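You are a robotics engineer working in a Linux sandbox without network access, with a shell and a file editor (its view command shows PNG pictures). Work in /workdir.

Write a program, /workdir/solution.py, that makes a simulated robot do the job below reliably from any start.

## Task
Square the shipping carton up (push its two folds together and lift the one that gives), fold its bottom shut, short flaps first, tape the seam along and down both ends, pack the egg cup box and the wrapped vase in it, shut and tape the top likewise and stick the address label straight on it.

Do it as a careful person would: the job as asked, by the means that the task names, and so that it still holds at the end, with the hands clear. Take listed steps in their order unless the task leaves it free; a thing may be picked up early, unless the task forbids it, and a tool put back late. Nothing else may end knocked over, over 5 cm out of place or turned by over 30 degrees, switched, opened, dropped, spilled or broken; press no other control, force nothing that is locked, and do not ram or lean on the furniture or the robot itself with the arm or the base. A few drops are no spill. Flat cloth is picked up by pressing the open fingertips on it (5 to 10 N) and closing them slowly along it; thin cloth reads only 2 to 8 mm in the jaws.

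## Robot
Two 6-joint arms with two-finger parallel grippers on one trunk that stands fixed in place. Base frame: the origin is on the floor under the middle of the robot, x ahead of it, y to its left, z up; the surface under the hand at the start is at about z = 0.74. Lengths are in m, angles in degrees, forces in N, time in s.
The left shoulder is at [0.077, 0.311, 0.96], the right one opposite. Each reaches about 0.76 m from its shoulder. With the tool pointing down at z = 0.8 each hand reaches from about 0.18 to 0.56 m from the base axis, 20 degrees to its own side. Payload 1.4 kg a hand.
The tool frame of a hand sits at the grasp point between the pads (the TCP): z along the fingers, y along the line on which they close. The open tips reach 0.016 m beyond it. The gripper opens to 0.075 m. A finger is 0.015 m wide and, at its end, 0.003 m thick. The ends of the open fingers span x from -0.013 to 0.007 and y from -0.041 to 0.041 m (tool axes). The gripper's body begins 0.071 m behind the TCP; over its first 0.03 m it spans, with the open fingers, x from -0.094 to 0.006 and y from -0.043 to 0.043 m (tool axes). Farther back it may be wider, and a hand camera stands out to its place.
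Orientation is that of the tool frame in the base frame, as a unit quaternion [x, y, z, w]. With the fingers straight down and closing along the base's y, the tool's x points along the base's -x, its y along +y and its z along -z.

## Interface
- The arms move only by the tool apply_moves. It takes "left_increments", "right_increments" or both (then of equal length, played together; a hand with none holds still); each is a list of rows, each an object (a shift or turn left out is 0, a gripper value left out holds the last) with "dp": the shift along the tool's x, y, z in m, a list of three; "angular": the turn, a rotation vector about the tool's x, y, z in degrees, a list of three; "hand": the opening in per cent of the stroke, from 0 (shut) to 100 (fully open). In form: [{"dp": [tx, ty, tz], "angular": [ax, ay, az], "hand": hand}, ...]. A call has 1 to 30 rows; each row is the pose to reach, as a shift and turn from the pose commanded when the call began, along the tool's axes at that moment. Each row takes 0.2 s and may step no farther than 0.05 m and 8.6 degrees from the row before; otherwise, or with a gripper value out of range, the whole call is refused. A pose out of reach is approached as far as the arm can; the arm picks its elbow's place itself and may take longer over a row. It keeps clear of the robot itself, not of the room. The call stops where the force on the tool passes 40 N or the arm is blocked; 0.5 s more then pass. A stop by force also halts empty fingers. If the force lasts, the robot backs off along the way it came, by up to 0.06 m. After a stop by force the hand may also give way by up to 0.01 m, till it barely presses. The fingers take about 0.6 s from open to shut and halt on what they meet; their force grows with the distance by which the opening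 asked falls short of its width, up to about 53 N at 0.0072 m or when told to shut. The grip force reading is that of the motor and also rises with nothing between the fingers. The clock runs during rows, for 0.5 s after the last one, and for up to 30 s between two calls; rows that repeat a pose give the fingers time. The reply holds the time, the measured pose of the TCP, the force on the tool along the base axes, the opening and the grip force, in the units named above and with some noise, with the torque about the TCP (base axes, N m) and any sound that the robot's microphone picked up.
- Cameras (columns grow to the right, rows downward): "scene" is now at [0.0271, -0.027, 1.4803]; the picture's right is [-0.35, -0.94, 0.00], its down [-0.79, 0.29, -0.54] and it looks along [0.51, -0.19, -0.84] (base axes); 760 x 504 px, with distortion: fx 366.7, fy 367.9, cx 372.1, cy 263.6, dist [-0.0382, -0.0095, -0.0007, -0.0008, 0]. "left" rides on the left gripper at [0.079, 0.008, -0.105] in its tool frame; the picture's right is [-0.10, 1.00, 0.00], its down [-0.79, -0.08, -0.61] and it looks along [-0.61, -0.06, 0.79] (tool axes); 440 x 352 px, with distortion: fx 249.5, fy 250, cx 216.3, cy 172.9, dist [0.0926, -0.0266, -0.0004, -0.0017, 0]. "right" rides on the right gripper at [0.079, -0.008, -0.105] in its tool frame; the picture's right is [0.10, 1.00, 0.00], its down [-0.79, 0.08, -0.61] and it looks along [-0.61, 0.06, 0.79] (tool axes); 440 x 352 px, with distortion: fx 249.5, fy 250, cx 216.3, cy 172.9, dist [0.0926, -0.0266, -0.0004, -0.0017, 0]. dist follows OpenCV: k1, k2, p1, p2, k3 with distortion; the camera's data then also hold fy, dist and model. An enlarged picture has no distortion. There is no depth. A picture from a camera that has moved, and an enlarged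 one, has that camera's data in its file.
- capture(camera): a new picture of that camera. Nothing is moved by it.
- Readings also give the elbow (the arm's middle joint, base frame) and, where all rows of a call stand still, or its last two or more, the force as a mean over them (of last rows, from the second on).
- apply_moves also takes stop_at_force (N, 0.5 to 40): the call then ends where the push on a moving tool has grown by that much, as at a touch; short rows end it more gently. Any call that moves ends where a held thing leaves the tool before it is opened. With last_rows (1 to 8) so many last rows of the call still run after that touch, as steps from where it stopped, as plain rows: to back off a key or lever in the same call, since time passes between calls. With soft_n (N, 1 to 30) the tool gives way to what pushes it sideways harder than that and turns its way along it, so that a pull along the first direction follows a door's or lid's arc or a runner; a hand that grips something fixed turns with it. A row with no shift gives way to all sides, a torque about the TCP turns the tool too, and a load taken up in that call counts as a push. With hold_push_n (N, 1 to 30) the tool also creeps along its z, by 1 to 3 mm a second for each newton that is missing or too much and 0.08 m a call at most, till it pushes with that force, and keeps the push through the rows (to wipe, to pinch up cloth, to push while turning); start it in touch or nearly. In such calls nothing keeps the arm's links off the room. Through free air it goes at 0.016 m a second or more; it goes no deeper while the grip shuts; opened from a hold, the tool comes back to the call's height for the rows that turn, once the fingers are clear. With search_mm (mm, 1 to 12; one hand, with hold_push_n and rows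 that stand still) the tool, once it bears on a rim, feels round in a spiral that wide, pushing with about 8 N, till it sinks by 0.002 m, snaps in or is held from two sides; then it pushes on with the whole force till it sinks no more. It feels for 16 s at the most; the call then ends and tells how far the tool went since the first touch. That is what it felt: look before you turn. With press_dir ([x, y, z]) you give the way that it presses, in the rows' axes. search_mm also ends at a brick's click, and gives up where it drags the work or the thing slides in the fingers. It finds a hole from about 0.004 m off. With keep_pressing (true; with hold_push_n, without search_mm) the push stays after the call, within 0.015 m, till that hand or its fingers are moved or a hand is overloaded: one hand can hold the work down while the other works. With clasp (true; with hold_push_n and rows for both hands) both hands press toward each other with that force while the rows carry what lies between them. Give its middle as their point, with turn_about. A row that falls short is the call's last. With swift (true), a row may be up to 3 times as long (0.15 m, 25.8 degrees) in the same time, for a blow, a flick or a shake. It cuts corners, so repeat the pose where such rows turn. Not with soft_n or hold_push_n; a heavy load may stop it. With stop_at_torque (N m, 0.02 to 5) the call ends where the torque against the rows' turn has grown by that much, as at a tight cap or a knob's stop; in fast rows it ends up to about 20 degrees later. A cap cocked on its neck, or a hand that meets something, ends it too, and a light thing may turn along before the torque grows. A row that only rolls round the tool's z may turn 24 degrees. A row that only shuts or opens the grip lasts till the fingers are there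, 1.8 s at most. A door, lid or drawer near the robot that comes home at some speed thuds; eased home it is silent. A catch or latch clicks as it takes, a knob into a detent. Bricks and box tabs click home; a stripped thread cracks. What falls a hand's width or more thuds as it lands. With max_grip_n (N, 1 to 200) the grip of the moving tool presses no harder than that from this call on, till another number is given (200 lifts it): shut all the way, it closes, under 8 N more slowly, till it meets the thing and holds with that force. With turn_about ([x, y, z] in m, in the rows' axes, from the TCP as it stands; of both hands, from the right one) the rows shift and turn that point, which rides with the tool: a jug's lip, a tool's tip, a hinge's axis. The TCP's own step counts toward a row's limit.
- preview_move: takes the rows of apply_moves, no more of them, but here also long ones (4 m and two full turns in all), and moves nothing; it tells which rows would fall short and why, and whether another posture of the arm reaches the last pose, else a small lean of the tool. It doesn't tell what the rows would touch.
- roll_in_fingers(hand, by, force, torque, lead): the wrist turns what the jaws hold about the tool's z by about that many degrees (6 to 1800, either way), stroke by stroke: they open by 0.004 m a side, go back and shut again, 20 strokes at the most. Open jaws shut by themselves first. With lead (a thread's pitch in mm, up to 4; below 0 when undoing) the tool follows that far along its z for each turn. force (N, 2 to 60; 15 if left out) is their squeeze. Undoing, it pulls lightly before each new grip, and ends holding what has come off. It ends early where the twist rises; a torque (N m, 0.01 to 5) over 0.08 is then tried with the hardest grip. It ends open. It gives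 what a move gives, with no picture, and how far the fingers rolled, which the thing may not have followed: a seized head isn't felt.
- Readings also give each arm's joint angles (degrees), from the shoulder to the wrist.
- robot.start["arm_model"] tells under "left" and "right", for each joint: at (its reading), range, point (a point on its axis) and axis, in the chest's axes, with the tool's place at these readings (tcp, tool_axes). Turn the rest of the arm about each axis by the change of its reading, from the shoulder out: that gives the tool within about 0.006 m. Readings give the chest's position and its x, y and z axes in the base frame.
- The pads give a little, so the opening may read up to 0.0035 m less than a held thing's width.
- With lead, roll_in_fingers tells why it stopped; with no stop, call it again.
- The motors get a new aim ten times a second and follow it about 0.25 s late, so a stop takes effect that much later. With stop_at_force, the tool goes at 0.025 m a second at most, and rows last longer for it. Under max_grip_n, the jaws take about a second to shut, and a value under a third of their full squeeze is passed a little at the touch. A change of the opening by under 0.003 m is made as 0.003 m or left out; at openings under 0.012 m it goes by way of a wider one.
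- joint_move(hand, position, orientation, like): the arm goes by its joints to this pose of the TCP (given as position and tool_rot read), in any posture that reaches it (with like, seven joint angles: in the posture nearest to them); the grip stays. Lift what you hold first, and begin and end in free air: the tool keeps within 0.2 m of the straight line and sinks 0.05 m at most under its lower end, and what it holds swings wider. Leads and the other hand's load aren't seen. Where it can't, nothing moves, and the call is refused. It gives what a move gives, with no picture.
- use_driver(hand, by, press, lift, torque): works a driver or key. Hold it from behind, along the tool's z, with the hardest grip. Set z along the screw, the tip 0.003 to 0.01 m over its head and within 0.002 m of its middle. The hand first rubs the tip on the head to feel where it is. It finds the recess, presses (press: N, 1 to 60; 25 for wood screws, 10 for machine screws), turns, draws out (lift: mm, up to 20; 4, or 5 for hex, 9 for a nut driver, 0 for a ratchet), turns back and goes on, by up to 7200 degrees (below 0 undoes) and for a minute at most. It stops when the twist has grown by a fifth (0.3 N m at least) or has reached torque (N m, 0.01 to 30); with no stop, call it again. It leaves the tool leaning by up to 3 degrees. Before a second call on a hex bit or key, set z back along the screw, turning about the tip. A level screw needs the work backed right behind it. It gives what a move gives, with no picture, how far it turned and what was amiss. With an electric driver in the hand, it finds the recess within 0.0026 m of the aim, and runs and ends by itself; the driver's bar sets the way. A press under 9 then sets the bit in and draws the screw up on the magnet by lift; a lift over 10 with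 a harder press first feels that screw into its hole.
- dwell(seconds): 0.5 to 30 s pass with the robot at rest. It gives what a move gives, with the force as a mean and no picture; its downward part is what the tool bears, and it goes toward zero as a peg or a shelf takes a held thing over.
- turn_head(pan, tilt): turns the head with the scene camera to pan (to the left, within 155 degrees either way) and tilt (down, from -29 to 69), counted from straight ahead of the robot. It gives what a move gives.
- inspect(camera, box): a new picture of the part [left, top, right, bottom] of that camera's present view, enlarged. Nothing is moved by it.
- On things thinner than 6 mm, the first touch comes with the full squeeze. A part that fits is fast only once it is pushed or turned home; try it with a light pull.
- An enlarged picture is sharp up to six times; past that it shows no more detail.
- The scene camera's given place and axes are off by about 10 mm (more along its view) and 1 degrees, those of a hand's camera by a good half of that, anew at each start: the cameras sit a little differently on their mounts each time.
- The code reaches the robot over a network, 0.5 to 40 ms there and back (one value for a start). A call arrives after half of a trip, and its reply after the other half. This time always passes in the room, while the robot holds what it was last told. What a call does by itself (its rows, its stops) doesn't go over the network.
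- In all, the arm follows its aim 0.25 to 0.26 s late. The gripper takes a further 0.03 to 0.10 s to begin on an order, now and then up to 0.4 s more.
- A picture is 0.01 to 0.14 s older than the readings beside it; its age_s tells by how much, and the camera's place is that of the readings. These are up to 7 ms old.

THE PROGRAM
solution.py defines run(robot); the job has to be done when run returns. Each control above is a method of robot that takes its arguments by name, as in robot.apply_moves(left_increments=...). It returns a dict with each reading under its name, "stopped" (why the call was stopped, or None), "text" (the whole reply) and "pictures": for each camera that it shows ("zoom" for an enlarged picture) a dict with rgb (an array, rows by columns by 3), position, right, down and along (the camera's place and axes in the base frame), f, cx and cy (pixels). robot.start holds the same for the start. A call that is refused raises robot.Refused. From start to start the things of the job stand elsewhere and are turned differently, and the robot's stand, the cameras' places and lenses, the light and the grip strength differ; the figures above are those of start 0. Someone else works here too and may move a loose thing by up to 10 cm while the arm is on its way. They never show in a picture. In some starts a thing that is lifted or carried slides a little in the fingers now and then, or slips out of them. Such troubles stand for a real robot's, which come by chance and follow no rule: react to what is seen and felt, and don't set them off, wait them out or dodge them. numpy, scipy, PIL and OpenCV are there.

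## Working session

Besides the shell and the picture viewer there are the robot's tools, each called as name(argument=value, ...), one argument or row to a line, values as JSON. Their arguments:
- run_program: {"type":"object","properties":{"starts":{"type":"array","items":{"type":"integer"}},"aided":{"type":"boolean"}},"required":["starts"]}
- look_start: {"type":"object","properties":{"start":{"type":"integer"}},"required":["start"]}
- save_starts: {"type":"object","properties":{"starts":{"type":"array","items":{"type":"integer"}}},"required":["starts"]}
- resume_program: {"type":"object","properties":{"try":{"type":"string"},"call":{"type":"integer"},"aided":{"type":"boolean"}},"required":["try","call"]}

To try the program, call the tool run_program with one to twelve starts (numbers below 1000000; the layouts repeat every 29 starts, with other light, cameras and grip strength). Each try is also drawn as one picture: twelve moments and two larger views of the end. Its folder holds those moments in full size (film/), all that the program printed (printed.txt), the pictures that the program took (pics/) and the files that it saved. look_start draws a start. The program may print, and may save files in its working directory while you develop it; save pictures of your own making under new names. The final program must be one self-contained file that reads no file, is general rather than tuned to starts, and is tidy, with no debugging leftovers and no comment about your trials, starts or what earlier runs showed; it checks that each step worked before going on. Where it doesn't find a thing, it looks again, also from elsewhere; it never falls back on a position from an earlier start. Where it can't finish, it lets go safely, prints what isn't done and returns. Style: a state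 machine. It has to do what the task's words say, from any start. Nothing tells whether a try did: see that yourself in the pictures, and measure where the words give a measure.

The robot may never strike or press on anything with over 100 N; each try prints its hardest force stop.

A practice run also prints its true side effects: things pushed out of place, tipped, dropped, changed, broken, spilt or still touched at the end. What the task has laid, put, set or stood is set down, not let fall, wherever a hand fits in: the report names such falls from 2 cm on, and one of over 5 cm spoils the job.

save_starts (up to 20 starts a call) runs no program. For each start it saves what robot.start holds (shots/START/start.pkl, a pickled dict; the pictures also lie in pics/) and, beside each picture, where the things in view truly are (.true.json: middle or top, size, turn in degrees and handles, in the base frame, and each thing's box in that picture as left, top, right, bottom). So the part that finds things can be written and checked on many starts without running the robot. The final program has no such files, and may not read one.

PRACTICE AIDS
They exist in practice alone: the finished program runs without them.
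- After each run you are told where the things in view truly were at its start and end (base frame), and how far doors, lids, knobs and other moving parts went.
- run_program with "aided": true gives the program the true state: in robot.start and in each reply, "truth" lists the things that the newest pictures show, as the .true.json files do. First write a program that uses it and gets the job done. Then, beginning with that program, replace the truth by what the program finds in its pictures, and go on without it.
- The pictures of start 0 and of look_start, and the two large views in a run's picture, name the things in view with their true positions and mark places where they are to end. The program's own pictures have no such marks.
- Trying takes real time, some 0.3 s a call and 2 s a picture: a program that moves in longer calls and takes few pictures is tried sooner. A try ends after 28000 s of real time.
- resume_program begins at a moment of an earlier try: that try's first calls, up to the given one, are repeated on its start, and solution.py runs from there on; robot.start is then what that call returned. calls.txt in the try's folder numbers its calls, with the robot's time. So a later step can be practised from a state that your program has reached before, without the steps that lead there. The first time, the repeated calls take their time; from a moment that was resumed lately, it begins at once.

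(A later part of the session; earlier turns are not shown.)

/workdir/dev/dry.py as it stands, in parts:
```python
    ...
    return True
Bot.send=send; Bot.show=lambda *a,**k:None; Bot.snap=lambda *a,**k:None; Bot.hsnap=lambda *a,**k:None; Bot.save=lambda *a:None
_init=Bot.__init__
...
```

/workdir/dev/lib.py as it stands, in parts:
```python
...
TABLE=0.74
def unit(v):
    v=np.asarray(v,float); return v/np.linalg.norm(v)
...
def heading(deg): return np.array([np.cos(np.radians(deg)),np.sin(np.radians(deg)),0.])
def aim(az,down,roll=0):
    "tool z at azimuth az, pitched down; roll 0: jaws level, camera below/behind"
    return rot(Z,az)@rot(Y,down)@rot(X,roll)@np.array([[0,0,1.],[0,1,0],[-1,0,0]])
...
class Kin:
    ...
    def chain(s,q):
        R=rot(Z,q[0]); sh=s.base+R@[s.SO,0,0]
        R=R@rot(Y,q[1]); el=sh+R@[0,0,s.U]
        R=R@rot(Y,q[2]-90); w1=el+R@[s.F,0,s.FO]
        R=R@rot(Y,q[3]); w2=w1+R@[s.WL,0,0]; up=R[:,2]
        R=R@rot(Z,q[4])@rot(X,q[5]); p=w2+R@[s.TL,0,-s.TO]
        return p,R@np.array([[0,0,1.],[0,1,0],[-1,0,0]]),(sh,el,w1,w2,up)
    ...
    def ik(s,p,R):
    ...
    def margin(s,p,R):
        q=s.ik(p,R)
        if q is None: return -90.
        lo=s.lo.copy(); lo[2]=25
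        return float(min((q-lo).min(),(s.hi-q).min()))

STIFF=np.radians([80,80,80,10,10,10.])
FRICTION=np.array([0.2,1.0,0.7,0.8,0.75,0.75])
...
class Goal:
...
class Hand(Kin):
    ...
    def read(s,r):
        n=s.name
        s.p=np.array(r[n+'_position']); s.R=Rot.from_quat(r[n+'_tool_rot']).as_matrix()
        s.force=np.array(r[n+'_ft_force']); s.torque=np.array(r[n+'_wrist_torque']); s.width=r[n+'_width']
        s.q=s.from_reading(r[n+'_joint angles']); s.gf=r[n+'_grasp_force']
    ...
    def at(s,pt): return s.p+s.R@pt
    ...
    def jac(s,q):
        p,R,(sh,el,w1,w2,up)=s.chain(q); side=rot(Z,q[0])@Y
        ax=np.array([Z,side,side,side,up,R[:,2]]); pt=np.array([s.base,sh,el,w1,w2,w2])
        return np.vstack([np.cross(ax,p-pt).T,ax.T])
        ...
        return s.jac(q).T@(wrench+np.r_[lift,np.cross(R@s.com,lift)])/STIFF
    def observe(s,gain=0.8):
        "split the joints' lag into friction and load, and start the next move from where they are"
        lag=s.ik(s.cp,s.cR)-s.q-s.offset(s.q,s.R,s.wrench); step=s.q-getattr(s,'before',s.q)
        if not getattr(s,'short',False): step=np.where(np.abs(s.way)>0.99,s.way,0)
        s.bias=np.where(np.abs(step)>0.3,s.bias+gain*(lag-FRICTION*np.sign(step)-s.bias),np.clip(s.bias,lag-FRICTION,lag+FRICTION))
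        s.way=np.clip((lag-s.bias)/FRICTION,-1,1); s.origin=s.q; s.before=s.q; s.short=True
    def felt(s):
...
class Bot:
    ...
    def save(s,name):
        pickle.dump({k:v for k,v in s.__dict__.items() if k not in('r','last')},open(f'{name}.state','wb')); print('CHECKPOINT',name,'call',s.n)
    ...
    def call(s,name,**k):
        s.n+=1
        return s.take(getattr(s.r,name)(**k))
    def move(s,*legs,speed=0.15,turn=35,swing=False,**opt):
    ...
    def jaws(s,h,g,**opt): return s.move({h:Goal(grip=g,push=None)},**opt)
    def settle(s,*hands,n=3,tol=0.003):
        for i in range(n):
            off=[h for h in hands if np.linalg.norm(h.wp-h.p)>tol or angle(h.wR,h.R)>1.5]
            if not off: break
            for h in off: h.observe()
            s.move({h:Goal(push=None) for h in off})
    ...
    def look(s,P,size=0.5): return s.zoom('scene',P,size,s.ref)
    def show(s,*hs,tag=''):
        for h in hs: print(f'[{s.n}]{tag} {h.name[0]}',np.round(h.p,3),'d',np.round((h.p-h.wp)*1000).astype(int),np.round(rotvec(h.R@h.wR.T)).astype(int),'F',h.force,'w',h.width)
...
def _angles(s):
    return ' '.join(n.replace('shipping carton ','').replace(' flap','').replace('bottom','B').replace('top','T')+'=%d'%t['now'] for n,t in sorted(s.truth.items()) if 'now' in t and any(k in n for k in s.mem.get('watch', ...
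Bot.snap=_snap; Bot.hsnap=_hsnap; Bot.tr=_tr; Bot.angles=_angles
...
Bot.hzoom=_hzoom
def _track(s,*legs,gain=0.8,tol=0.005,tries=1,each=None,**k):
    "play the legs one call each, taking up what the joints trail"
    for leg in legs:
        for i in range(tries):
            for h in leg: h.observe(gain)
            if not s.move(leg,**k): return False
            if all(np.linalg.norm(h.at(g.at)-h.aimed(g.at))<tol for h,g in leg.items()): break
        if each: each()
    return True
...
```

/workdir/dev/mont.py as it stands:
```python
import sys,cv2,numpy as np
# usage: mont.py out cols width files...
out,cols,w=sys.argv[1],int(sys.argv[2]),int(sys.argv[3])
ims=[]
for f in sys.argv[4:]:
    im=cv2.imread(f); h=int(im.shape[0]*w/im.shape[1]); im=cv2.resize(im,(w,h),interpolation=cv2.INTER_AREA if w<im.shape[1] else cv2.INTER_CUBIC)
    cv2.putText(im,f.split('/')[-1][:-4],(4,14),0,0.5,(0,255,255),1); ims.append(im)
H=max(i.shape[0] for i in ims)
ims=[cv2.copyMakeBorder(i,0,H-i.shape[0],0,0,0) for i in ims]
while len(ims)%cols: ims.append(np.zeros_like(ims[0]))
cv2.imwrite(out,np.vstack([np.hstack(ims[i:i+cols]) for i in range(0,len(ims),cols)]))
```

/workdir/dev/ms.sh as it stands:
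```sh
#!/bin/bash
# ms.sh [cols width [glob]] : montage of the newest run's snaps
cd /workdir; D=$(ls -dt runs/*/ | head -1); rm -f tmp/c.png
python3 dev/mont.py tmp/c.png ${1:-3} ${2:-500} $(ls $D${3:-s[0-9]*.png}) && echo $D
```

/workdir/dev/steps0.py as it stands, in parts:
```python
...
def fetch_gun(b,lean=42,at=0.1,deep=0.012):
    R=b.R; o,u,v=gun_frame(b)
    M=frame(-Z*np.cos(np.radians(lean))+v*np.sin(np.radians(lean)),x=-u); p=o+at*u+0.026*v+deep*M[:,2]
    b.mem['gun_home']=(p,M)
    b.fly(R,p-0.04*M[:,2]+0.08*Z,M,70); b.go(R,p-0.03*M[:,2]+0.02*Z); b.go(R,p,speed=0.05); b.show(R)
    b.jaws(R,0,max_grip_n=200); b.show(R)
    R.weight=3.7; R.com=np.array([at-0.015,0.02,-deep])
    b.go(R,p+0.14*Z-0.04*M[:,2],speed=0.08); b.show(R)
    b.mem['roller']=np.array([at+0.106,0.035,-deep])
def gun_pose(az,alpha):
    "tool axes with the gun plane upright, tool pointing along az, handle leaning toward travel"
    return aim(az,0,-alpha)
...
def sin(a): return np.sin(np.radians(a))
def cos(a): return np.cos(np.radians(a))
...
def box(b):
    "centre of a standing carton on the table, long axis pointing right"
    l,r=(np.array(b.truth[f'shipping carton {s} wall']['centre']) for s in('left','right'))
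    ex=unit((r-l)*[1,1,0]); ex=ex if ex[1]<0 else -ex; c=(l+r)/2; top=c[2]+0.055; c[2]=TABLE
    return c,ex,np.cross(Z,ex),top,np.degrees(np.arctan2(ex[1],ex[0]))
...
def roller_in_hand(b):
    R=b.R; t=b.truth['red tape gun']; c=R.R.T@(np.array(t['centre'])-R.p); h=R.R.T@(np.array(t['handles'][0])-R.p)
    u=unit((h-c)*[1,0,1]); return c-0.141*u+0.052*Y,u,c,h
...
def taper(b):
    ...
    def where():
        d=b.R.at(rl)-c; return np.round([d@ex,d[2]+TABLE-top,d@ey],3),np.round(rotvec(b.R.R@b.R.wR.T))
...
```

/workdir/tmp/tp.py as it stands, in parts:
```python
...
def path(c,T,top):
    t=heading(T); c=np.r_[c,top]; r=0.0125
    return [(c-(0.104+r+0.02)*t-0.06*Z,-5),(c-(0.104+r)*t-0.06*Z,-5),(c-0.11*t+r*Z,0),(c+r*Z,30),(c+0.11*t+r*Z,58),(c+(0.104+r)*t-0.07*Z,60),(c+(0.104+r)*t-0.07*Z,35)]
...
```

View /workdir/runs/057_start0/film.png

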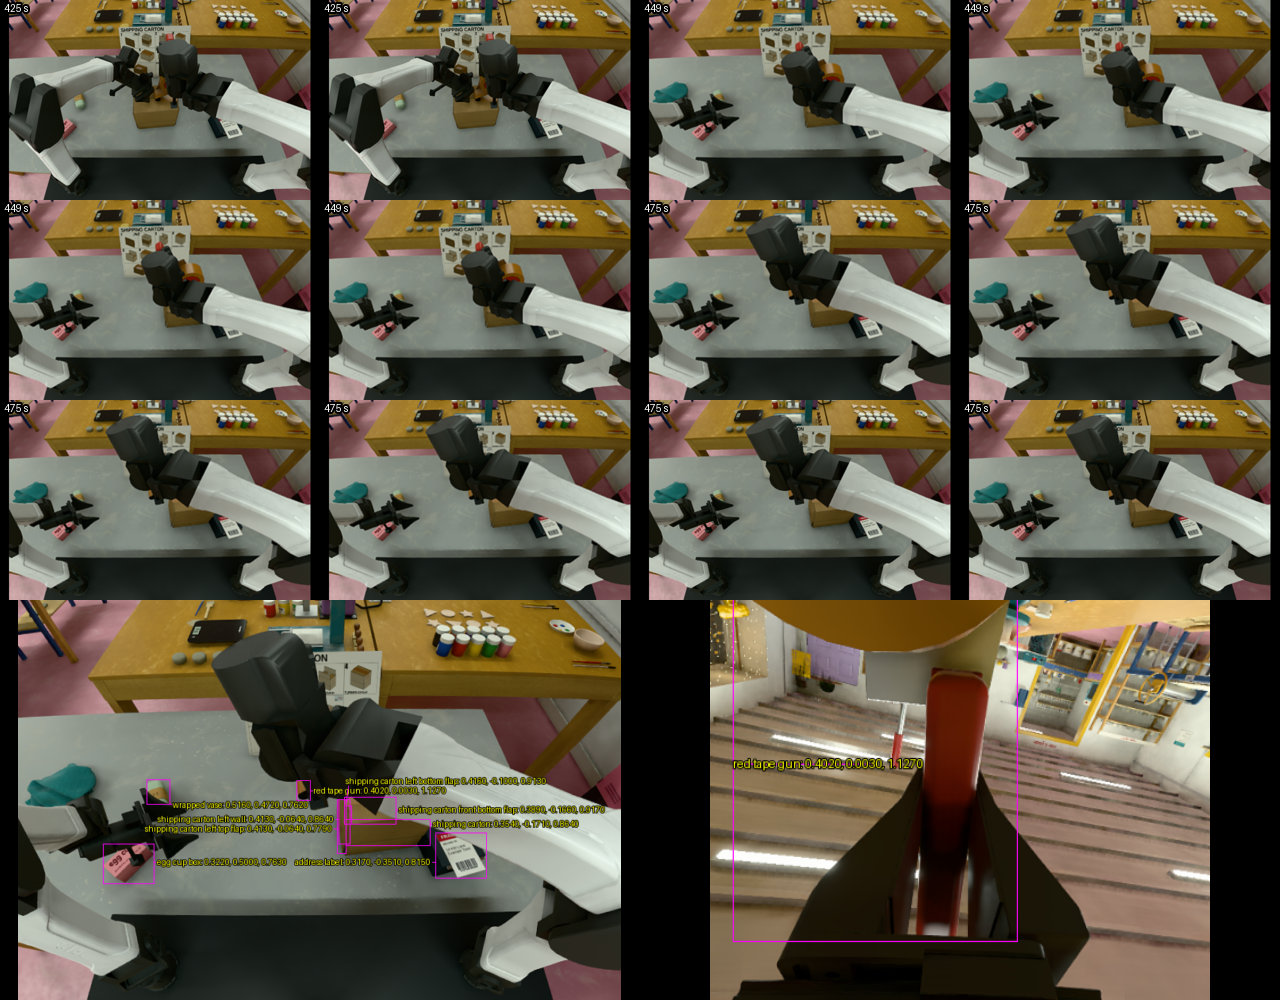

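```bash
cd /workdir; cat > dev/clear.py <<'E'
from lib import *
def caps(h,p,R,gun=None):
    q=h.ik(p,R); _,_,(sh,el,w1,w2,up)=h.chain(q); z=R[:,2]; x=R[:,0]
    c=[(sh,el,0.045),(el,w1,0.045),(w1,w2,0.045),(w2-0.03*z,w2+0.06*z,0.052),(p-0.06*z-0.02*x,p,0.025),(p-0.11*z+0.079*x,p-0.11*z,0.02)]
    if gun is not None:
        rl,u=gun; r=p+R@rl; U=R@u; V=R[:,1]; o=r+0.106*U-0.061*V
        c+=[(o,o+0.001*U,0.06),(r,o+0.07*U+0.026*V,0.03),(o+0.07*U+0.026*V,o+0.18*U+0.026*V,0.018)]
    return c
def gap(A,B):
    t=np.linspace(0,1,7)[:,None]; best=9
    for a0,a1,ra in A:
        for b0,b1,rb in B:
            d=np.linalg.norm((a0+(a1-a0)*t)[:,None]-(b0+(b1-b0)*t)[None],axis=-1).min()-ra-rb; best=min(best,d)
    return best
E
cat > tmp/t.py <<'E'
import sys; sys.path.insert(0,'/workdir/dev')
from steps0 import *
from clear import *
class B: pass
b=B(); L,R=Hand('left'),Hand('right'); b.R=R
out=[]
for psi in(-50,-40,-30,-20,-10):
  for cx in(0.38,0.41,0.44,0.47):
    for cy in(-0.06,-0.02,0.02,0.06):
      ex=heading(psi); ey=np.cross(Z,ex); c=np.array([cx,cy,TABLE]); mR=99; gA=gB=9; mL=99; xmin=9
      for top in(0.919,0.853):
       for d in(4,16):
        u=np.array([-cos(d),0,-sin(d)]); rl=-0.195*u+0.035*Y; b.mem={'box':(c,ex,ey,top,psi),'roller':rl,'u':u}; at,_=taper(b)
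        pa=c-0.05*ex; pa[2]=top; Ma=aim(psi,50); pa=pa-Ma@TIP
        pb=c+0.06*ex+0.02*ey; pb[2]=top; Mb=aim(-50,50); pb=pb-Mb@TIP
        mL=min(mL,L.margin(pa,Ma),L.margin(pb,Mb))
        if mL<0: break
        ca,cb=caps(L,pa,Ma),caps(L,pb,Mb)
        for s,z,a,ph in((0.14,0.03,0,0),(0.116,-0.055,0,0),(0.11,0.013,0,0),(0.02,0.013,0,0),(-0.05,0.013,30,2),(-0.09,0.013,50,1),(-0.13,0.013,52,1),(-0.116,-0.06,55,1),(-0.14,-0.06,20,1)):
            g=at(s,z,a); p=g.p-g.R@g.at; m=R.margin(p,g.R); mR=min(mR,m)
            if m<0: break
            cr=caps(R,p,g.R,(rl,u)); xmin=min(xmin,cr[-1][1][0])
            if ph==0: gA=min(gA,gap(ca[1:],cr[1:]))
            if ph==1: gB=min(gB,gap(cb,cr[1:]))
      if mR>5 and mL>5: out.append((min(mR,mL,500*gA,500*gB),psi,cx,cy,mR,mL,gA,gB,xmin))
for o in sorted(out)[::-1][:25]: print(np.round(o,3))
E
python3 tmp/t.py
```

```text
[ 11.332 -20.      0.38    0.06   11.332  37.081   0.025   0.027   0.066]
[ 11.14  -20.      0.41    0.06   11.14   41.724   0.025   0.027   0.096]
[  6.369 -20.      0.38    0.02    6.369  44.196   0.025   0.027   0.066]
[  6.14  -20.      0.41    0.02    6.14   48.594   0.025   0.027   0.096]
[  1.946 -30.      0.38    0.02   14.259  41.113   0.025   0.004   0.091]
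[  1.946 -30.      0.38   -0.02    9.264  48.441   0.025   0.004   0.091]
[  1.946 -30.      0.44   -0.02    8.978  49.423   0.025   0.004   0.151]
[  1.946 -30.      0.41   -0.02    8.892  53.076   0.025   0.004   0.121]
[  1.706 -30.      0.41    0.02   13.943  45.957   0.025   0.003   0.121]
[ -1.915 -30.      0.47   -0.02    9.503  38.284   0.025  -0.004   0.181]
[ -5.127 -30.      0.44    0.02   14.031  51.4     0.025  -0.01    0.151]
[ -7.192 -30.      0.38    0.06   19.471  34.822   0.025  -0.014   0.091]
[ -9.177 -40.      0.41   -0.06   11.772  47.656   0.025  -0.018   0.154]
[ -9.177 -40.      0.38   -0.06   12.171  54.115   0.025  -0.018   0.124]
[ -9.638 -40.      0.38   -0.02   17.24   46.502   0.025  -0.019   0.124]
[-10.58  -30.      0.47    0.02    6.719  47.029   0.025  -0.021   0.181]
[-12.305 -30.      0.41    0.06   19.194  39.915   0.025  -0.025   0.121]
[-14.258 -40.      0.44   -0.06   11.838  37.308   0.025  -0.029   0.184]
[-14.975 -30.      0.44    0.06   19.286  45.57    0.025  -0.03    0.151]
[-16.968 -40.      0.41    0.06   28.003  40.023   0.025  -0.034   0.154]
[-17.373 -50.      0.38   -0.02   25.608  46.502   0.025  -0.035   0.165]
[-17.536 -40.      0.41   -0.02   16.902  51.61    0.025  -0.035   0.154]
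[-18.51  -50.      0.41   -0.02   25.367  52.116   0.025  -0.037   0.195]
[-18.631 -40.      0.44    0.06   28.102  46.099   0.025  -0.037   0.184]
[-20.574 -40.      0.47   -0.06   12.339  23.624   0.025  -0.041   0.214]
```

```bash
cd /workdir; python3 - <<'E'
import re
s=open('dev/lib.py').read()
s=s.replace('''        s.bias=np.where(np.abs(step)>0.3,s.bias+gain*(lag-FRICTION*np.sign(step)-s.bias),np.clip(s.bias,lag-FRICTION,lag+FRICTION))
''','''        change=np.where(np.abs(step)>0.3,gain*(lag-FRICTION*np.sign(step)-s.bias),np.clip(s.bias,lag-FRICTION,lag+FRICTION)-s.bias)
        if bearing and np.abs(s.wrench).max()>0:
            give=s.jac(s.q).T@s.wrench/STIFF; extra=give*((give*STIFF)@change)/((give*STIFF)@give); change=change-extra; lag=lag-extra
        s.bias=s.bias+change
''').replace('def observe(s,gain=0.8):','def observe(s,gain=0.8,bearing=False):')
s=s.replace('def _track(s,*legs,gain=0.8,tol=0.005,tries=1,each=None,**k):','def _track(s,*legs,gain=0.8,tol=0.005,tries=1,each=None,bearing=False,**k):').replace('for h in leg: h.observe(gain)','for h in leg: h.observe(gain,bearing)')
open('dev/lib.py','w').write(s)
s=open('dev/steps0.py').read()
s=s.replace('R.com=np.array([at-0.015,0.02,-deep])','R.com=np.array([at-0.012,-0.018,0.005])')
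open('dev/steps0.py','w').write(s)
E
cat > dev/steps1.py <<'E'
from steps0 import *
def pose(b):
    "centre, ex, ey, yaw of a standing carton; ex points to the far or right end"
    l,r=(np.array(b.truth[f'shipping carton {s} wall']['centre']) for s in('left','right'))
    ex=unit((r-l)*[1,1,0]); ex=ex if ex@heading(-55)>0 else -ex; c=(l+r)/2; top=c[2]+0.055; c[2]=TABLE
    return c,ex,np.cross(Z,ex),top,np.degrees(np.arctan2(ex[1],ex[0]))
def park(b,*hs):
    b.move({h:Goal([0.33,0.36*h.sg,1.0],aim(-10*h.sg,55)) for h in hs},swing=True,speed=0.22,turn=40)
def swivel(b,to,yaw_to):
    L=b.L; c,ex,ey,top,yaw=pose(b); to=np.r_[to,TABLE]
    def on(t,dz=0,grip=None):
        y=yaw+(yaw_to-yaw)*t; p=c+(to-c)*t+0.0715*heading(y+90)-0.03*heading(y); p[2]=top+0.05+dz
        return {L:Goal(p,aim(y,45),grip)}
    b.move(on(0,0.07,70),swing=True,speed=0.22,turn=40); b.settle(L); b.track(on(0),speed=0.08); b.settle(L)
    b.jaws(L,0,max_grip_n=20); b.show(L)
    b.move(*[on(t) for t in(0.25,0.5,0.75,1)],speed=0.08,turn=25); b.settle(L)
    b.jaws(L,60,max_grip_n=200); b.move(on(1,0.07))
def long_flaps(b,hold=10,dbg=True):
    L,R=b.L,b.R; c,ex,ey,top,yaw=pose(b)
    def on(x,z,f=0):
        out={}; ph=max(0,np.degrees(np.arctan2(x,z)))
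        for h,n in((L,-ey),(R,ey)):
            p=c+(x-0.075-0.002*cos(ph))*n; p[2]=top+0.003+z
            out[h]=Goal(p,aim(yaw-40*h.sg,35),0,push=f*(cos(ph)*n-sin(ph)*Z),at=TIP)
        return out
    def rep(t='l'):
        if not dbg: return
        b.snap(t,c+0.15*Z,0.55); c2,e2,n2,_,y2=pose(b); print(t,b.angles(),c2[:2],round(y2),'tilt',b.truth['shipping carton']['tilt'],*[np.round([(h.at(TIP)-c2)@n2,h.at(TIP)[2]-top],3) for h in(L,R)],L.pushing().round(1),R.pushing().round(1))
    L.bias*=0; R.bias*=0
    b.move(on(-0.04,0.10),speed=0.2,turn=40,swing=True); b.move(on(-0.025,0.046)); b.settle(L,R)
    b.track(on(-0.01,0.046),on(0,0.046),speed=0.04)
    arc=[(0.008,0.046,3),(0.02,0.045,5),(0.032,0.040,5.5),(0.041,0.031,5.5),(0.047,0.021,5.5),(0.049,0.011,5.5),(0.049,0.002,6)]
    b.track(*[on(*k) for k in arc],speed=0.04,tries=2,each=rep)
    b.move(on(0.049,0,8)); rep()
    b.call('dwell',seconds=hold)
    L.bias*=0; R.bias*=0
    b.move(*[on(*k) for k in((0.046,0.012,2),(0.04,0.03,0),(0.02,0.06),(-0.04,0.09))],speed=0.08); park(b,L,R); rep('lfree')
E
cat > dev/exp.py <<'E'
from steps1 import *
def run(robot):
    b=Bot(robot,'/workdir/runs/042_start0/shorts.state'); L,R=b.L,b.R
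    for h in(L,R): h.bias=np.zeros(6)
    park(b,L,R); b.snap('start',[0.42,0,0.9],0.55); print(pose(b),b.angles())
    swivel(b,(0.42,0.03),-30); park(b,L); b.snap('swivel',[0.42,0,0.9],0.55); print(pose(b),b.angles())
    b.save('swivelled')
    long_flaps(b); b.save('longs')
E
python3 dev/dry.py 2>&1 | grep '^line\|dry\|Err'
```

```text
  File "/workdir/dev/dry.py", line 28, in <module>
    exp.run(Fake()); print('dry ok')
    if q1 is None: raise RuntimeError('unreachable %s %s'%(h.name,p1))
RuntimeError: unreachable left [0.5404 0.0341 1.0312]
```

```bash
cd /workdir; python3 - <<'E'
s=open('dev/steps1.py').read()
s=s.replace('''    l,r=(np''','''    if getattr(b,'dry',0) and 'expect' in b.mem:
        x,y,yaw,top=b.mem['expect']; return np.array([x,y,TABLE]),heading(yaw),heading(yaw+90),top,yaw
    l,r=(np''',1)
s=s.replace("b.move(on(1,0.07))","b.move(on(1,0.07)); b.mem['expect']=(*to[:2],yaw_to,top)")
open('dev/steps1.py','w').write(s)
s=open('dev/dry.py').read()
s=s.replace("Bot.send=send;","Bot.dry=True; Bot.hzoom=lambda *a,**k:None; Bot.send=send;")
open('dev/dry.py','w').write(s)
E
cat > dev/d.sh <<'E'
#!/bin/bash
cd /workdir; python3 dev/dry.py 2>&1 | grep '^line\|dry ok\|Err\|steps.*line\|exp.py.*line'
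E
chmod +x dev/d.sh; dev/d.sh
```

```text
dry ok
```

resume_program(
  try="042_start0",
  call=173,
  aided=true,
)

```text
start 0: the program ran to its end; ended at 408 s after 42 calls; force stops 0; side effects: none; picture: runs/058_start0/film.png
truly, at the start (base frame, m): shipping carton middle [0.418, -0.008, 0.742], turned -100.0 degrees; egg cup box middle [0.435, 0.176, 0.763], turned -57.0 degrees; shipping carton inside top [0.372, 0.001, 0.813], turned -100.0 degrees; wrapped vase middle [0.605, 0.137, 0.762], turned 7.0 degrees; address label middle [0.317, -0.351, 0.815], turned -76.0 degrees; shipping carton back bottom flap middle [0.305, -0.129, 0.751], turned to 0.0 degrees (shut 90.0, open 0.0); shipping carton back wall middle [0.393, -0.146, 0.751], turned to 178.0 degrees (shut 90.0, open 0.0); shipping carton front bottom flap middle [0.331, 0.008, 0.742], turned to 0.0 degrees (shut 90.0, open 0.0); shipping carton left bottom flap middle [0.34, 0.037, 0.748], turned to 0.0 degrees (shut 90.0, open 0.0); shipping carton back top flap middle [0.48, -0.162, 0.751], turned to 0.0 degrees (shut 90.0, open 0.0); label feeder middle [0.342, -0.344, 0.777], turned -76.0 degrees; shipping carton left wall middle [0.424, 0.022, 0.748], turned to 2.0 degrees (shut 90.0, open 0.0); shipping carton front top flap middle [0.506, -0.024, 0.742], turned to 0.0 degrees (shut 90.0, open 0.0); shipping carton left top flap middle [0.507, 0.006, 0.748], turned to 0.0 degrees (shut 90.0, open 0.0); red tape gun middle [0.593, -0.413, 0.769], turned 114.0 degrees
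truly, at the end (base frame, m): shipping carton middle [0.374, -0.023, 0.864], turned -32.0 degrees; egg cup box middle [0.322, 0.5, 0.763], turned -35.0 degrees; shipping carton inside top [0.411, 0.038, 0.911], turned -32.0 degrees; wrapped vase middle [0.516, 0.472, 0.762], turned 25.0 degrees; address label middle [0.317, -0.351, 0.815], turned -76.0 degrees; label feeder middle [0.342, -0.344, 0.777], turned -76.0 degrees; shipping carton left wall middle [0.327, 0.09, 0.864], turned to 87.3 degrees (shut 90.0, open 0.0); shipping carton left bottom flap middle [0.357, 0.07, 0.913], turned to 90.8 degrees (shut 90.0, open 0.0); shipping carton back bottom flap middle [0.439, 0.071, 0.939], turned to 53.0 degrees (shut 90.0, open 0.0); shipping carton back wall middle [0.454, 0.096, 0.864], turned to 92.7 degrees (shut 90.0, open 0.0); red tape gun middle [0.593, -0.413, 0.769], turned 114.0 degrees; shipping carton left top flap middle [0.327, 0.09, 0.779], turned to -0.0 degrees (shut 90.0, open 0.0); shipping carton front bottom flap middle [0.389, 0.001, 0.939], turned to 52.9 degrees (shut 90.0, open 0.0); shipping carton back top flap middle [0.454, 0.095, 0.775], turned to 1.1 degrees (shut 90.0, open 0.0); shipping carton right bottom flap middle [0.471, 0.003, 0.913], turned to 89.8 degrees (shut 90.0, open 0.0); shipping carton right wall middle [0.501, -0.017, 0.864], turned to 87.3 degrees (shut 90.0, open 0.0)
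truly, parts that move: shipping carton back bottom flap turns from 90 (shut) to 0 (open) degrees: 0 at the start, -1.4 to 90.3 on the way, 53 at the end; shipping carton back wall turns from 90 (shut) to 0 (open) degrees: 178 at the start, 92.4 to 178 on the way, 92.7 at the end; shipping carton front bottom flap turns from 90 (shut) to 0 (open) degrees: 0 at the start, -1.5 to 90.3 on the way, 52.9 at the end; shipping carton left bottom flap turns from 90 (shut) to 0 (open) degrees: 0 at the start, 0 to 95.5 on the way, 90.8 at the end; shipping carton back top flap turns from 90 (shut) to 0 (open) degrees: 0 at the start, 0 to 1.1 on the way, 1.1 at the end; shipping carton left wall turns from 90 (shut) to 0 (open) degrees: 2 at the start, 2 to 87.6 on the way, 87.3 at the end; shipping carton front top flap turns from 90 (shut) to 0 (open) degrees: 0 at the start, 0 to 2 on the way, 0.4 at the end; shipping carton left top flap turns from 90 (shut) to 0 (open) degrees: 0 at the start, 0 to 0 on the way, -0 at the end
(array([0.416 , 0.0155, 0.74  ]), array([ 0.0688, -0.9976,  0.    ]), array([ 0.9976,  0.0688, -0.    ]), np.float64(0.919), np.float64(-86.05481377096244)) back B=-1 front B=-1 left B=95 left wall=87 right B=96
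[181] l [0.487 0.051 0.968] d [ 2  0 -1] [0 0 0] F [ 0.5 -0.3  0. ] w 0.0029
(array([0.4135, 0.035 , 0.74  ]), array([ 0.8483, -0.5296,  0.    ]), array([ 0.5296,  0.8483, -0.    ]), np.float64(0.919), np.float64(-31.975603699583612)) back B=0 front B=-1 left B=90 left wall=87 right B=89
CHECKPOINT swivelled call 186
l back B=7 front B=8 left B=90 left wall=87 right B=89 [0.4135 0.0355] -32 tilt 90 [0.069 0.049] [-0.068  0.048] [-1.1 -2.  -0.5] [ 1.7  1.7 -0.1]
l back B=14 front B=16 left B=90 left wall=87 right B=89 [0.4135 0.0355] -32 tilt 90 [0.06  0.048] [-0.058  0.046] [-1.9 -4.2 -2.5] [ 2.1  2.9 -1.4]
l back B=27 front B=26 left B=90 left wall=87 right B=89 [0.4135 0.0355] -32 tilt 90 [0.047 0.043] [-0.048  0.042] [-1.9 -4.7 -3.9] [ 3.8  3.3 -4. ]
l back B=43 front B=42 left B=90 left wall=87 right B=89 [0.4135 0.0355] -32 tilt 90 [0.036 0.035] [-0.036  0.033] [-1.2 -4.4 -5.2] [ 3.1  2.6 -4.3]
l back B=61 front B=55 left B=90 left wall=87 right B=89 [0.4135 0.0355] -32 tilt 90 [0.026 0.023] [-0.028  0.024] [-1.5 -2.  -4.6] [ 2.1  1.5 -4.7]
l back B=74 front B=63 left B=90 left wall=87 right B=89 [0.4135 0.0355] -32 tilt 90 [0.024 0.011] [-0.024  0.017] [-1.8  0.9 -3.2] [ 1.3  0.5 -5.5]
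l back B=85 front B=78 left B=90 left wall=87 right B=89 [0.414  0.0365] -32 tilt 90 [0.023 0.002] [-0.032  0.001] [-0.8  0.6 -4. ] [ 1.   0.5 -6.1]
l back B=90 front B=89 left B=90 left wall=87 right B=90 [0.414  0.0365] -32 tilt 90 [ 0.023 -0.002] [-0.032 -0.007] [-0.5  1.3 -5.8] [ 0.2 -0.3 -6.6]
lfree back B=53 front B=52 left B=90 left wall=87 right B=89 [0.414  0.0365] -32 tilt 90 [0.233 0.069] [-0.379  0.064] [ 0.4  0.5 -0.5] [-2.  -0.4  2.1]
CHECKPOINT longs call 215
```

```bash
cd /workdir; dev/ms.sh 4 400; head -n 6 runs/058*/printed.txt | cut -c1-250
```

```text
runs/058_start0/
(array([0.416 , 0.0155, 0.74  ]), array([ 0.0688, -0.9976,  0.    ]), array([ 0.9976,  0.0688, -0.    ]), np.float64(0.919), np.float64(-86.05481377096244)) back B=-1 front B=-1 left B=95 left wall=87 right B=96
[181] l [0.487 0.051 0.968] d [ 2  0 -1] [0 0 0] F [ 0.5 -0.3  0. ] w 0.0029
(array([0.4135, 0.035 , 0.74  ]), array([ 0.8483, -0.5296,  0.    ]), array([ 0.5296,  0.8483, -0.    ]), np.float64(0.919), np.float64(-31.975603699583612)) back B=0 front B=-1 left B=90 left wall=87 right B=89
CHECKPOINT swivelled call 186
l back B=7 front B=8 left B=90 left wall=87 right B=89 [0.4135 0.0355] -32 tilt 90 [0.069 0.049] [-0.068  0.048] [-1.1 -2.  -0.5] [ 1.7  1.7 -0.1]
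l back B=14 front B=16 left B=90 left wall=87 right B=89 [0.4135 0.0355] -32 tilt 90 [0.06  0.048] [-0.058  0.046] [-1.9 -4.2 -2.5] [ 2.1  2.9 -1.4]
```

View /workdir/tmp/c.png

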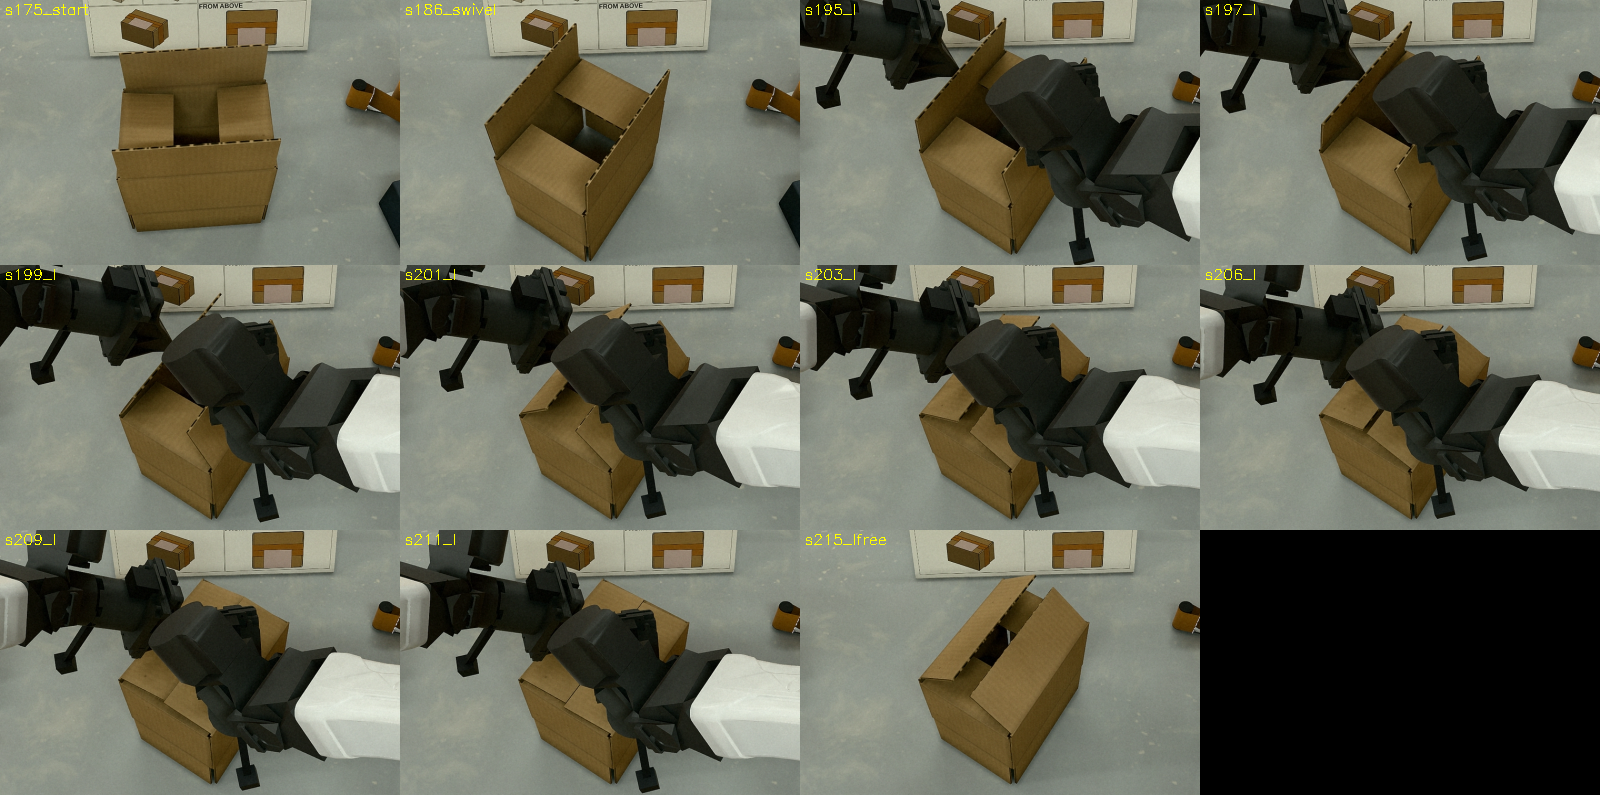

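```bash
cd /workdir
sed -i 's/aim(yaw-40\*h.sg,35)/aim(yaw-48*h.sg,35)/' dev/steps1.py
cat >> dev/steps1.py <<'E'
def hold(b,s,M,grip,side=0,f=14):
    L=b.L; c,ex,ey,top,yaw=b.mem['box']; p=c+s*ex+side*ey; p[2]=top+0.003
    b.move({L:Goal(p+0.075*Z,M,grip,at=TIP)},speed=0.15); b.settle(L)
    b.go(L,p+0.04*Z,at=TIP); b.settle(L); b.go(L,p+0.015*Z,at=TIP,speed=0.05); b.go(L,p,at=TIP,push=-f*Z,speed=0.04)
def unhold(b):
    L=b.L; b.go(L,at=TIP); b.go(L,L.wp+0.04*Z); L.bias*=0
def tape_start(b,rep):
    L,R=b.L,b.R; c,ex,ey,top,yaw=b.mem['box']; at,where=taper(b); W=0.1155
    b.move({R:at(0.15,0.04)},swing=True,speed=0.15); b.settle(R); b.track({R:at(0.14,-0.055)},speed=0.08); b.settle(R); rep('before')
    b.move({R:at(W,-0.055)},{R:at(W,-0.055,0,5)},speed=0.03); rep('wall')
    b.track({R:at(W,-0.03,0,5)},{R:at(W,-0.008,0,5)},speed=0.03,bearing=True); rep('up')
    b.move({R:at(W,0.002,0,4.5)},{R:at(0.112,0.01,0,3)},{R:at(0.1,0.0125,0,1,0.5)},{R:at(0.09,0.0125,0,0,3)},{R:at(0.085,0.0125,0,0,7)},speed=0.03); rep('over')
    b.track(*[{R:at(s,0.0125,0,0,7)} for s in(0.06,0.035,0.015)],speed=0.04,bearing=True); rep('half')
def tape_end(b,rep):
    L,R=b.L,b.R; c,ex,ey,top,yaw=b.mem['box']; at,where=taper(b); W=0.1155
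    unhold(b); b.go(L,c+0.2*ey+0.04*ex+(top-TABLE+0.06)*Z,aim(-65,40),0,at=TIP)
    b.track(*[{R:at(s,0.0125,a,0,7)} for s,a in((-0.01,12),(-0.035,25),(-0.06,38),(-0.085,50))],speed=0.04,turn=20,bearing=True); rep('roll')
    hold(b,0.055,aim(-65,40),0,0.01); rep('held')
    b.move({R:at(-0.098,0.0125,52,0,5)},{R:at(-0.11,0.0125,52,0,3)},{R:at(-0.122,0.0125,54,0,2)},speed=0.03); rep('edge')
    b.move({R:at(-0.12,-0.008,55,0,0.5)},{R:at(-W,-0.012,55,-2)},{R:at(-W,-0.015,55,-5)},speed=0.03); rep('turned')
    b.track({R:at(-W,-0.035,55,-5)},{R:at(-W,-0.06,55,-5)},speed=0.03,bearing=True); rep('down')
def taping_report(b):
    R=b.R; c,ex,ey,top,yaw=b.mem['box']; at,where=taper(b)
    def rep(t):
        b.snap(t,c+0.16*Z,0.5); d=R.at(roller_in_hand(b)[0])-c; c2=pose(b)
        print(t,*where(),'true',np.round([d@ex,d[2]+TABLE-top,d@ey],3),R.pushing().round(1),c2[0][:2],round(c2[4]))
    return rep
E
cat > dev/exp.py <<'E'
from steps1 import *
def run(robot):
    b=Bot(robot,'/workdir/runs/058_start0/longs.state'); L,R=b.L,b.R
    b.mem['box']=c,ex,ey,top,yaw=pose(b); b.look([0.6,-0.4,0.77],0.5)
    fetch_gun(b); b.fly(R,[0.5,-0.25,1.08],gun_pose(40,0)); b.settle(R); b.look(R.p,0.6); print(R.bias)
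    b.mem['roller'],b.mem['u']=roller_in_hand(b)[:2] if not getattr(b,'dry',0) else (np.array([0.19,0.035,0.03]),unit([-1,0,-0.2])); print(b.mem['roller'],b.mem['u']); b.hsnap('gun','right')
    b.fly(L,c-0.08*ex+0.1*ey+0.28*Z,aim(yaw,50),60,at=TIP); hold(b,-0.05,aim(yaw,50),60); b.hsnap('hold','left'); b.save('gun')
    rep=taping_report(b); tape_start(b,rep); b.hsnap('half','left'); b.save('half')
    tape_end(b,rep); b.save('down')
E
dev/d.sh
```

```text
line 29 right margin 6 [ 0.6187 -0.4663  0.9576] [-29.  61.  31.  57.  36.  47.]
dry ok
```

resume_program(
  try="058_start0",
  call=215,
  aided=true,
)

```text
start 0: the program ran to its end; ended at 484 s after 66 calls; force stops 0; side effects: pot carton back bottom is still touched; parcel gun is still touched; picture: runs/059_start0/film.png
truly, at the start (base frame, m): shipping carton middle [0.418, -0.008, 0.742], turned -100.0 degrees; egg cup box middle [0.435, 0.176, 0.763], turned -57.0 degrees; shipping carton inside top [0.372, 0.001, 0.813], turned -100.0 degrees; wrapped vase middle [0.605, 0.137, 0.762], turned 7.0 degrees; address label middle [0.317, -0.351, 0.815], turned -76.0 degrees; shipping carton back bottom flap middle [0.305, -0.129, 0.751], turned to 0.0 degrees (shut 90.0, open 0.0); shipping carton back wall middle [0.393, -0.146, 0.751], turned to 178.0 degrees (shut 90.0, open 0.0); shipping carton front bottom flap middle [0.331, 0.008, 0.742], turned to 0.0 degrees (shut 90.0, open 0.0); shipping carton left bottom flap middle [0.34, 0.037, 0.748], turned to 0.0 degrees (shut 90.0, open 0.0); shipping carton back top flap middle [0.48, -0.162, 0.751], turned to 0.0 degrees (shut 90.0, open 0.0); label feeder middle [0.342, -0.344, 0.777], turned -76.0 degrees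; shipping carton left wall middle [0.424, 0.022, 0.748], turned to 2.0 degrees (shut 90.0, open 0.0); shipping carton front top flap middle [0.506, -0.024, 0.742], turned to 0.0 degrees (shut 90.0, open 0.0); shipping carton left top flap middle [0.507, 0.006, 0.748], turned to 0.0 degrees (shut 90.0, open 0.0); red tape gun middle [0.593, -0.413, 0.769], turned 114.0 degrees
truly, at the end (base frame, m): shipping carton middle [0.373, -0.024, 0.864], turned -32.0 degrees; egg cup box middle [0.322, 0.5, 0.763], turned -35.0 degrees; shipping carton inside top [0.411, 0.037, 0.911], turned -32.0 degrees; wrapped vase middle [0.516, 0.472, 0.762], turned 25.0 degrees; address label middle [0.317, -0.351, 0.815], turned -76.0 degrees; shipping carton right bottom flap middle [0.471, 0.002, 0.913], turned to 90.2 degrees (shut 90.0, open 0.0); shipping carton back bottom flap middle [0.436, 0.065, 0.917], turned to 90.4 degrees (shut 90.0, open 0.0); shipping carton front bottom flap middle [0.392, 0.007, 0.917], turned to 90.3 degrees (shut 90.0, open 0.0); red tape gun middle [0.259, 0.113, 1.027], turned -39.0 degrees; shipping carton right wall middle [0.501, -0.018, 0.864], turned to 87.2 degrees (shut 90.0, open 0.0); shipping carton back wall middle [0.454, 0.095, 0.864], turned to 92.8 degrees (shut 90.0, open 0.0); shipping carton left bottom flap middle [0.357, 0.069, 0.913], turned to 90.8 degrees (shut 90.0, open 0.0); shipping carton left wall middle [0.327, 0.089, 0.864], turned to 87.2 degrees (shut 90.0, open 0.0); shipping carton front top flap middle [0.374, -0.023, 0.775], turned to 0.6 degrees (shut 90.0, open 0.0); shipping carton left top flap middle [0.327, 0.089, 0.779], turned to -0.0 degrees (shut 90.0, open 0.0); leaflet middle [0.8, 0.016,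 0.873], turned -88.0 degrees
truly, parts that move: shipping carton back bottom flap turns from 90 (shut) to 0 (open) degrees: 0 at the start, -1.4 to 90.4 on the way, 90.4 at the end; shipping carton back wall turns from 90 (shut) to 0 (open) degrees: 178 at the start, 92.4 to 178 on the way, 92.8 at the end; shipping carton front bottom flap turns from 90 (shut) to 0 (open) degrees: 0 at the start, -1.5 to 90.4 on the way, 90.3 at the end; shipping carton left bottom flap turns from 90 (shut) to 0 (open) degrees: 0 at the start, 0 to 95.5 on the way, 90.8 at the end; shipping carton back top flap turns from 90 (shut) to 0 (open) degrees: 0 at the start, 0 to 1.1 on the way, 0.9 at the end; shipping carton left wall turns from 90 (shut) to 0 (open) degrees: 2 at the start, 2 to 87.6 on the way, 87.2 at the end; shipping carton front top flap turns from 90 (shut) to 0 (open) degrees: 0 at the start, 0 to 2 on the way, 0.6 at the end; shipping carton left top flap turns from 90 (shut) to 0 (open) degrees: 0 at the start, 0 to 0 on the way, -0 at the end
[219] r [ 0.641 -0.46   0.769] d [-2  2  9] [2 0 0] F [-7.8  1.5  6.5] w 0.0529
[220] r [ 0.644 -0.46   0.766] d [2 3 6] [ 2 -1  0] F [-3.9 -0.2  3.9] w 0.0389
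[221] r [ 0.618 -0.472  0.907] d [  0   2 -23] [2 1 0] F [-0.1 -0.3 -4.2] w 0.0218
[ 1.0846 -1.2008 -2.0466  3.3659 -1.0798 -2.8775]
[0.1825 0.0372 0.0484] [-0.9597  0.     -0.2809]
CHECKPOINT gun call 236
before [ 0.141 -0.054  0.   ] [-0. -0.  0.] true [ 0.142 -0.058  0.002] [-0.1 -1.1 -0.5] [0.414  0.0355] -32
wall [ 0.101 -0.055 -0.003] [0. 2. 1.] true [ 0.103 -0.059  0.   ] [-6.5  0.  -0.9] [0.414  0.0355] -32
  ~ heard: rip
up [ 0.1   -0.012 -0.007] [0. 2. 1.] true [ 0.103 -0.016 -0.004] [-7.2  0.1 -0.1] [0.414  0.0355] -32
  ~ heard: rip, rip
over [ 0.084  0.017 -0.005] [-0.  0. -0.] true [ 0.083  0.015 -0.001] [ 1.4  0.4 -6.1] [0.414  0.0355] -32
  ~ heard: rip
  ~ heard: rip
half [0.016 0.016 0.001] [ 0. -0. -0.] true [0.015 0.015 0.009] [ 0.6  0.9 -5.7] [0.414  0.0355] -32
CHECKPOINT half call 257
  ~ heard: rip
  ~ heard: rip
  ~ heard: rip, rip
  ~ heard: rip
roll [-0.091  0.005 -0.003] [-0.  1.  0.] true [-0.09   0.009 -0.007] [ 2.   3.4 -3.8] [0.414  0.0355] -32
held [-0.091  0.005 -0.003] [-0.  1.  0.] true [-0.09   0.01  -0.008] [ 1.7  3.3 -4.1] [0.414  0.0355] -32
  ~ heard: rip
edge [-0.118  0.008 -0.01 ] [ 1.  1. -3.] true [-0.117  0.01  -0.018] [1.2 4.  0.1] [0.414  0.0355] -32
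turned [-0.087  0.012 -0.011] [-1. -4. -5.] true [-0.087  0.015 -0.021] [ 1.4 -0.5 -1.2] [0.414  0.0355] -32
down [-0.064 -0.004 -0.021] [-8. -9. -5.] true [-0.063  0.006 -0.035] [ 2.7  2.6 -6.9] [0.414  0.0355] -32
CHECKPOINT down call 281
```

```bash
cd /workdir; dev/ms.sh 4 440; head -n 8 runs/059*/printed.txt | cut -c1-250
```

```text
runs/059_start0/
[219] r [ 0.641 -0.46   0.769] d [-2  2  9] [2 0 0] F [-7.8  1.5  6.5] w 0.0529
[220] r [ 0.644 -0.46   0.766] d [2 3 6] [ 2 -1  0] F [-3.9 -0.2  3.9] w 0.0389
[221] r [ 0.618 -0.472  0.907] d [  0   2 -23] [2 1 0] F [-0.1 -0.3 -4.2] w 0.0218
[ 1.0846 -1.2008 -2.0466  3.3659 -1.0798 -2.8775]
[0.1825 0.0372 0.0484] [-0.9597  0.     -0.2809]
CHECKPOINT gun call 236
before [ 0.141 -0.054  0.   ] [-0. -0.  0.] true [ 0.142 -0.058  0.002] [-0.1 -1.1 -0.5] [0.414  0.0355] -32
wall [ 0.101 -0.055 -0.003] [0. 2. 1.] true [ 0.103 -0.059  0.   ] [-6.5  0.  -0.9] [0.414  0.0355] -32
```

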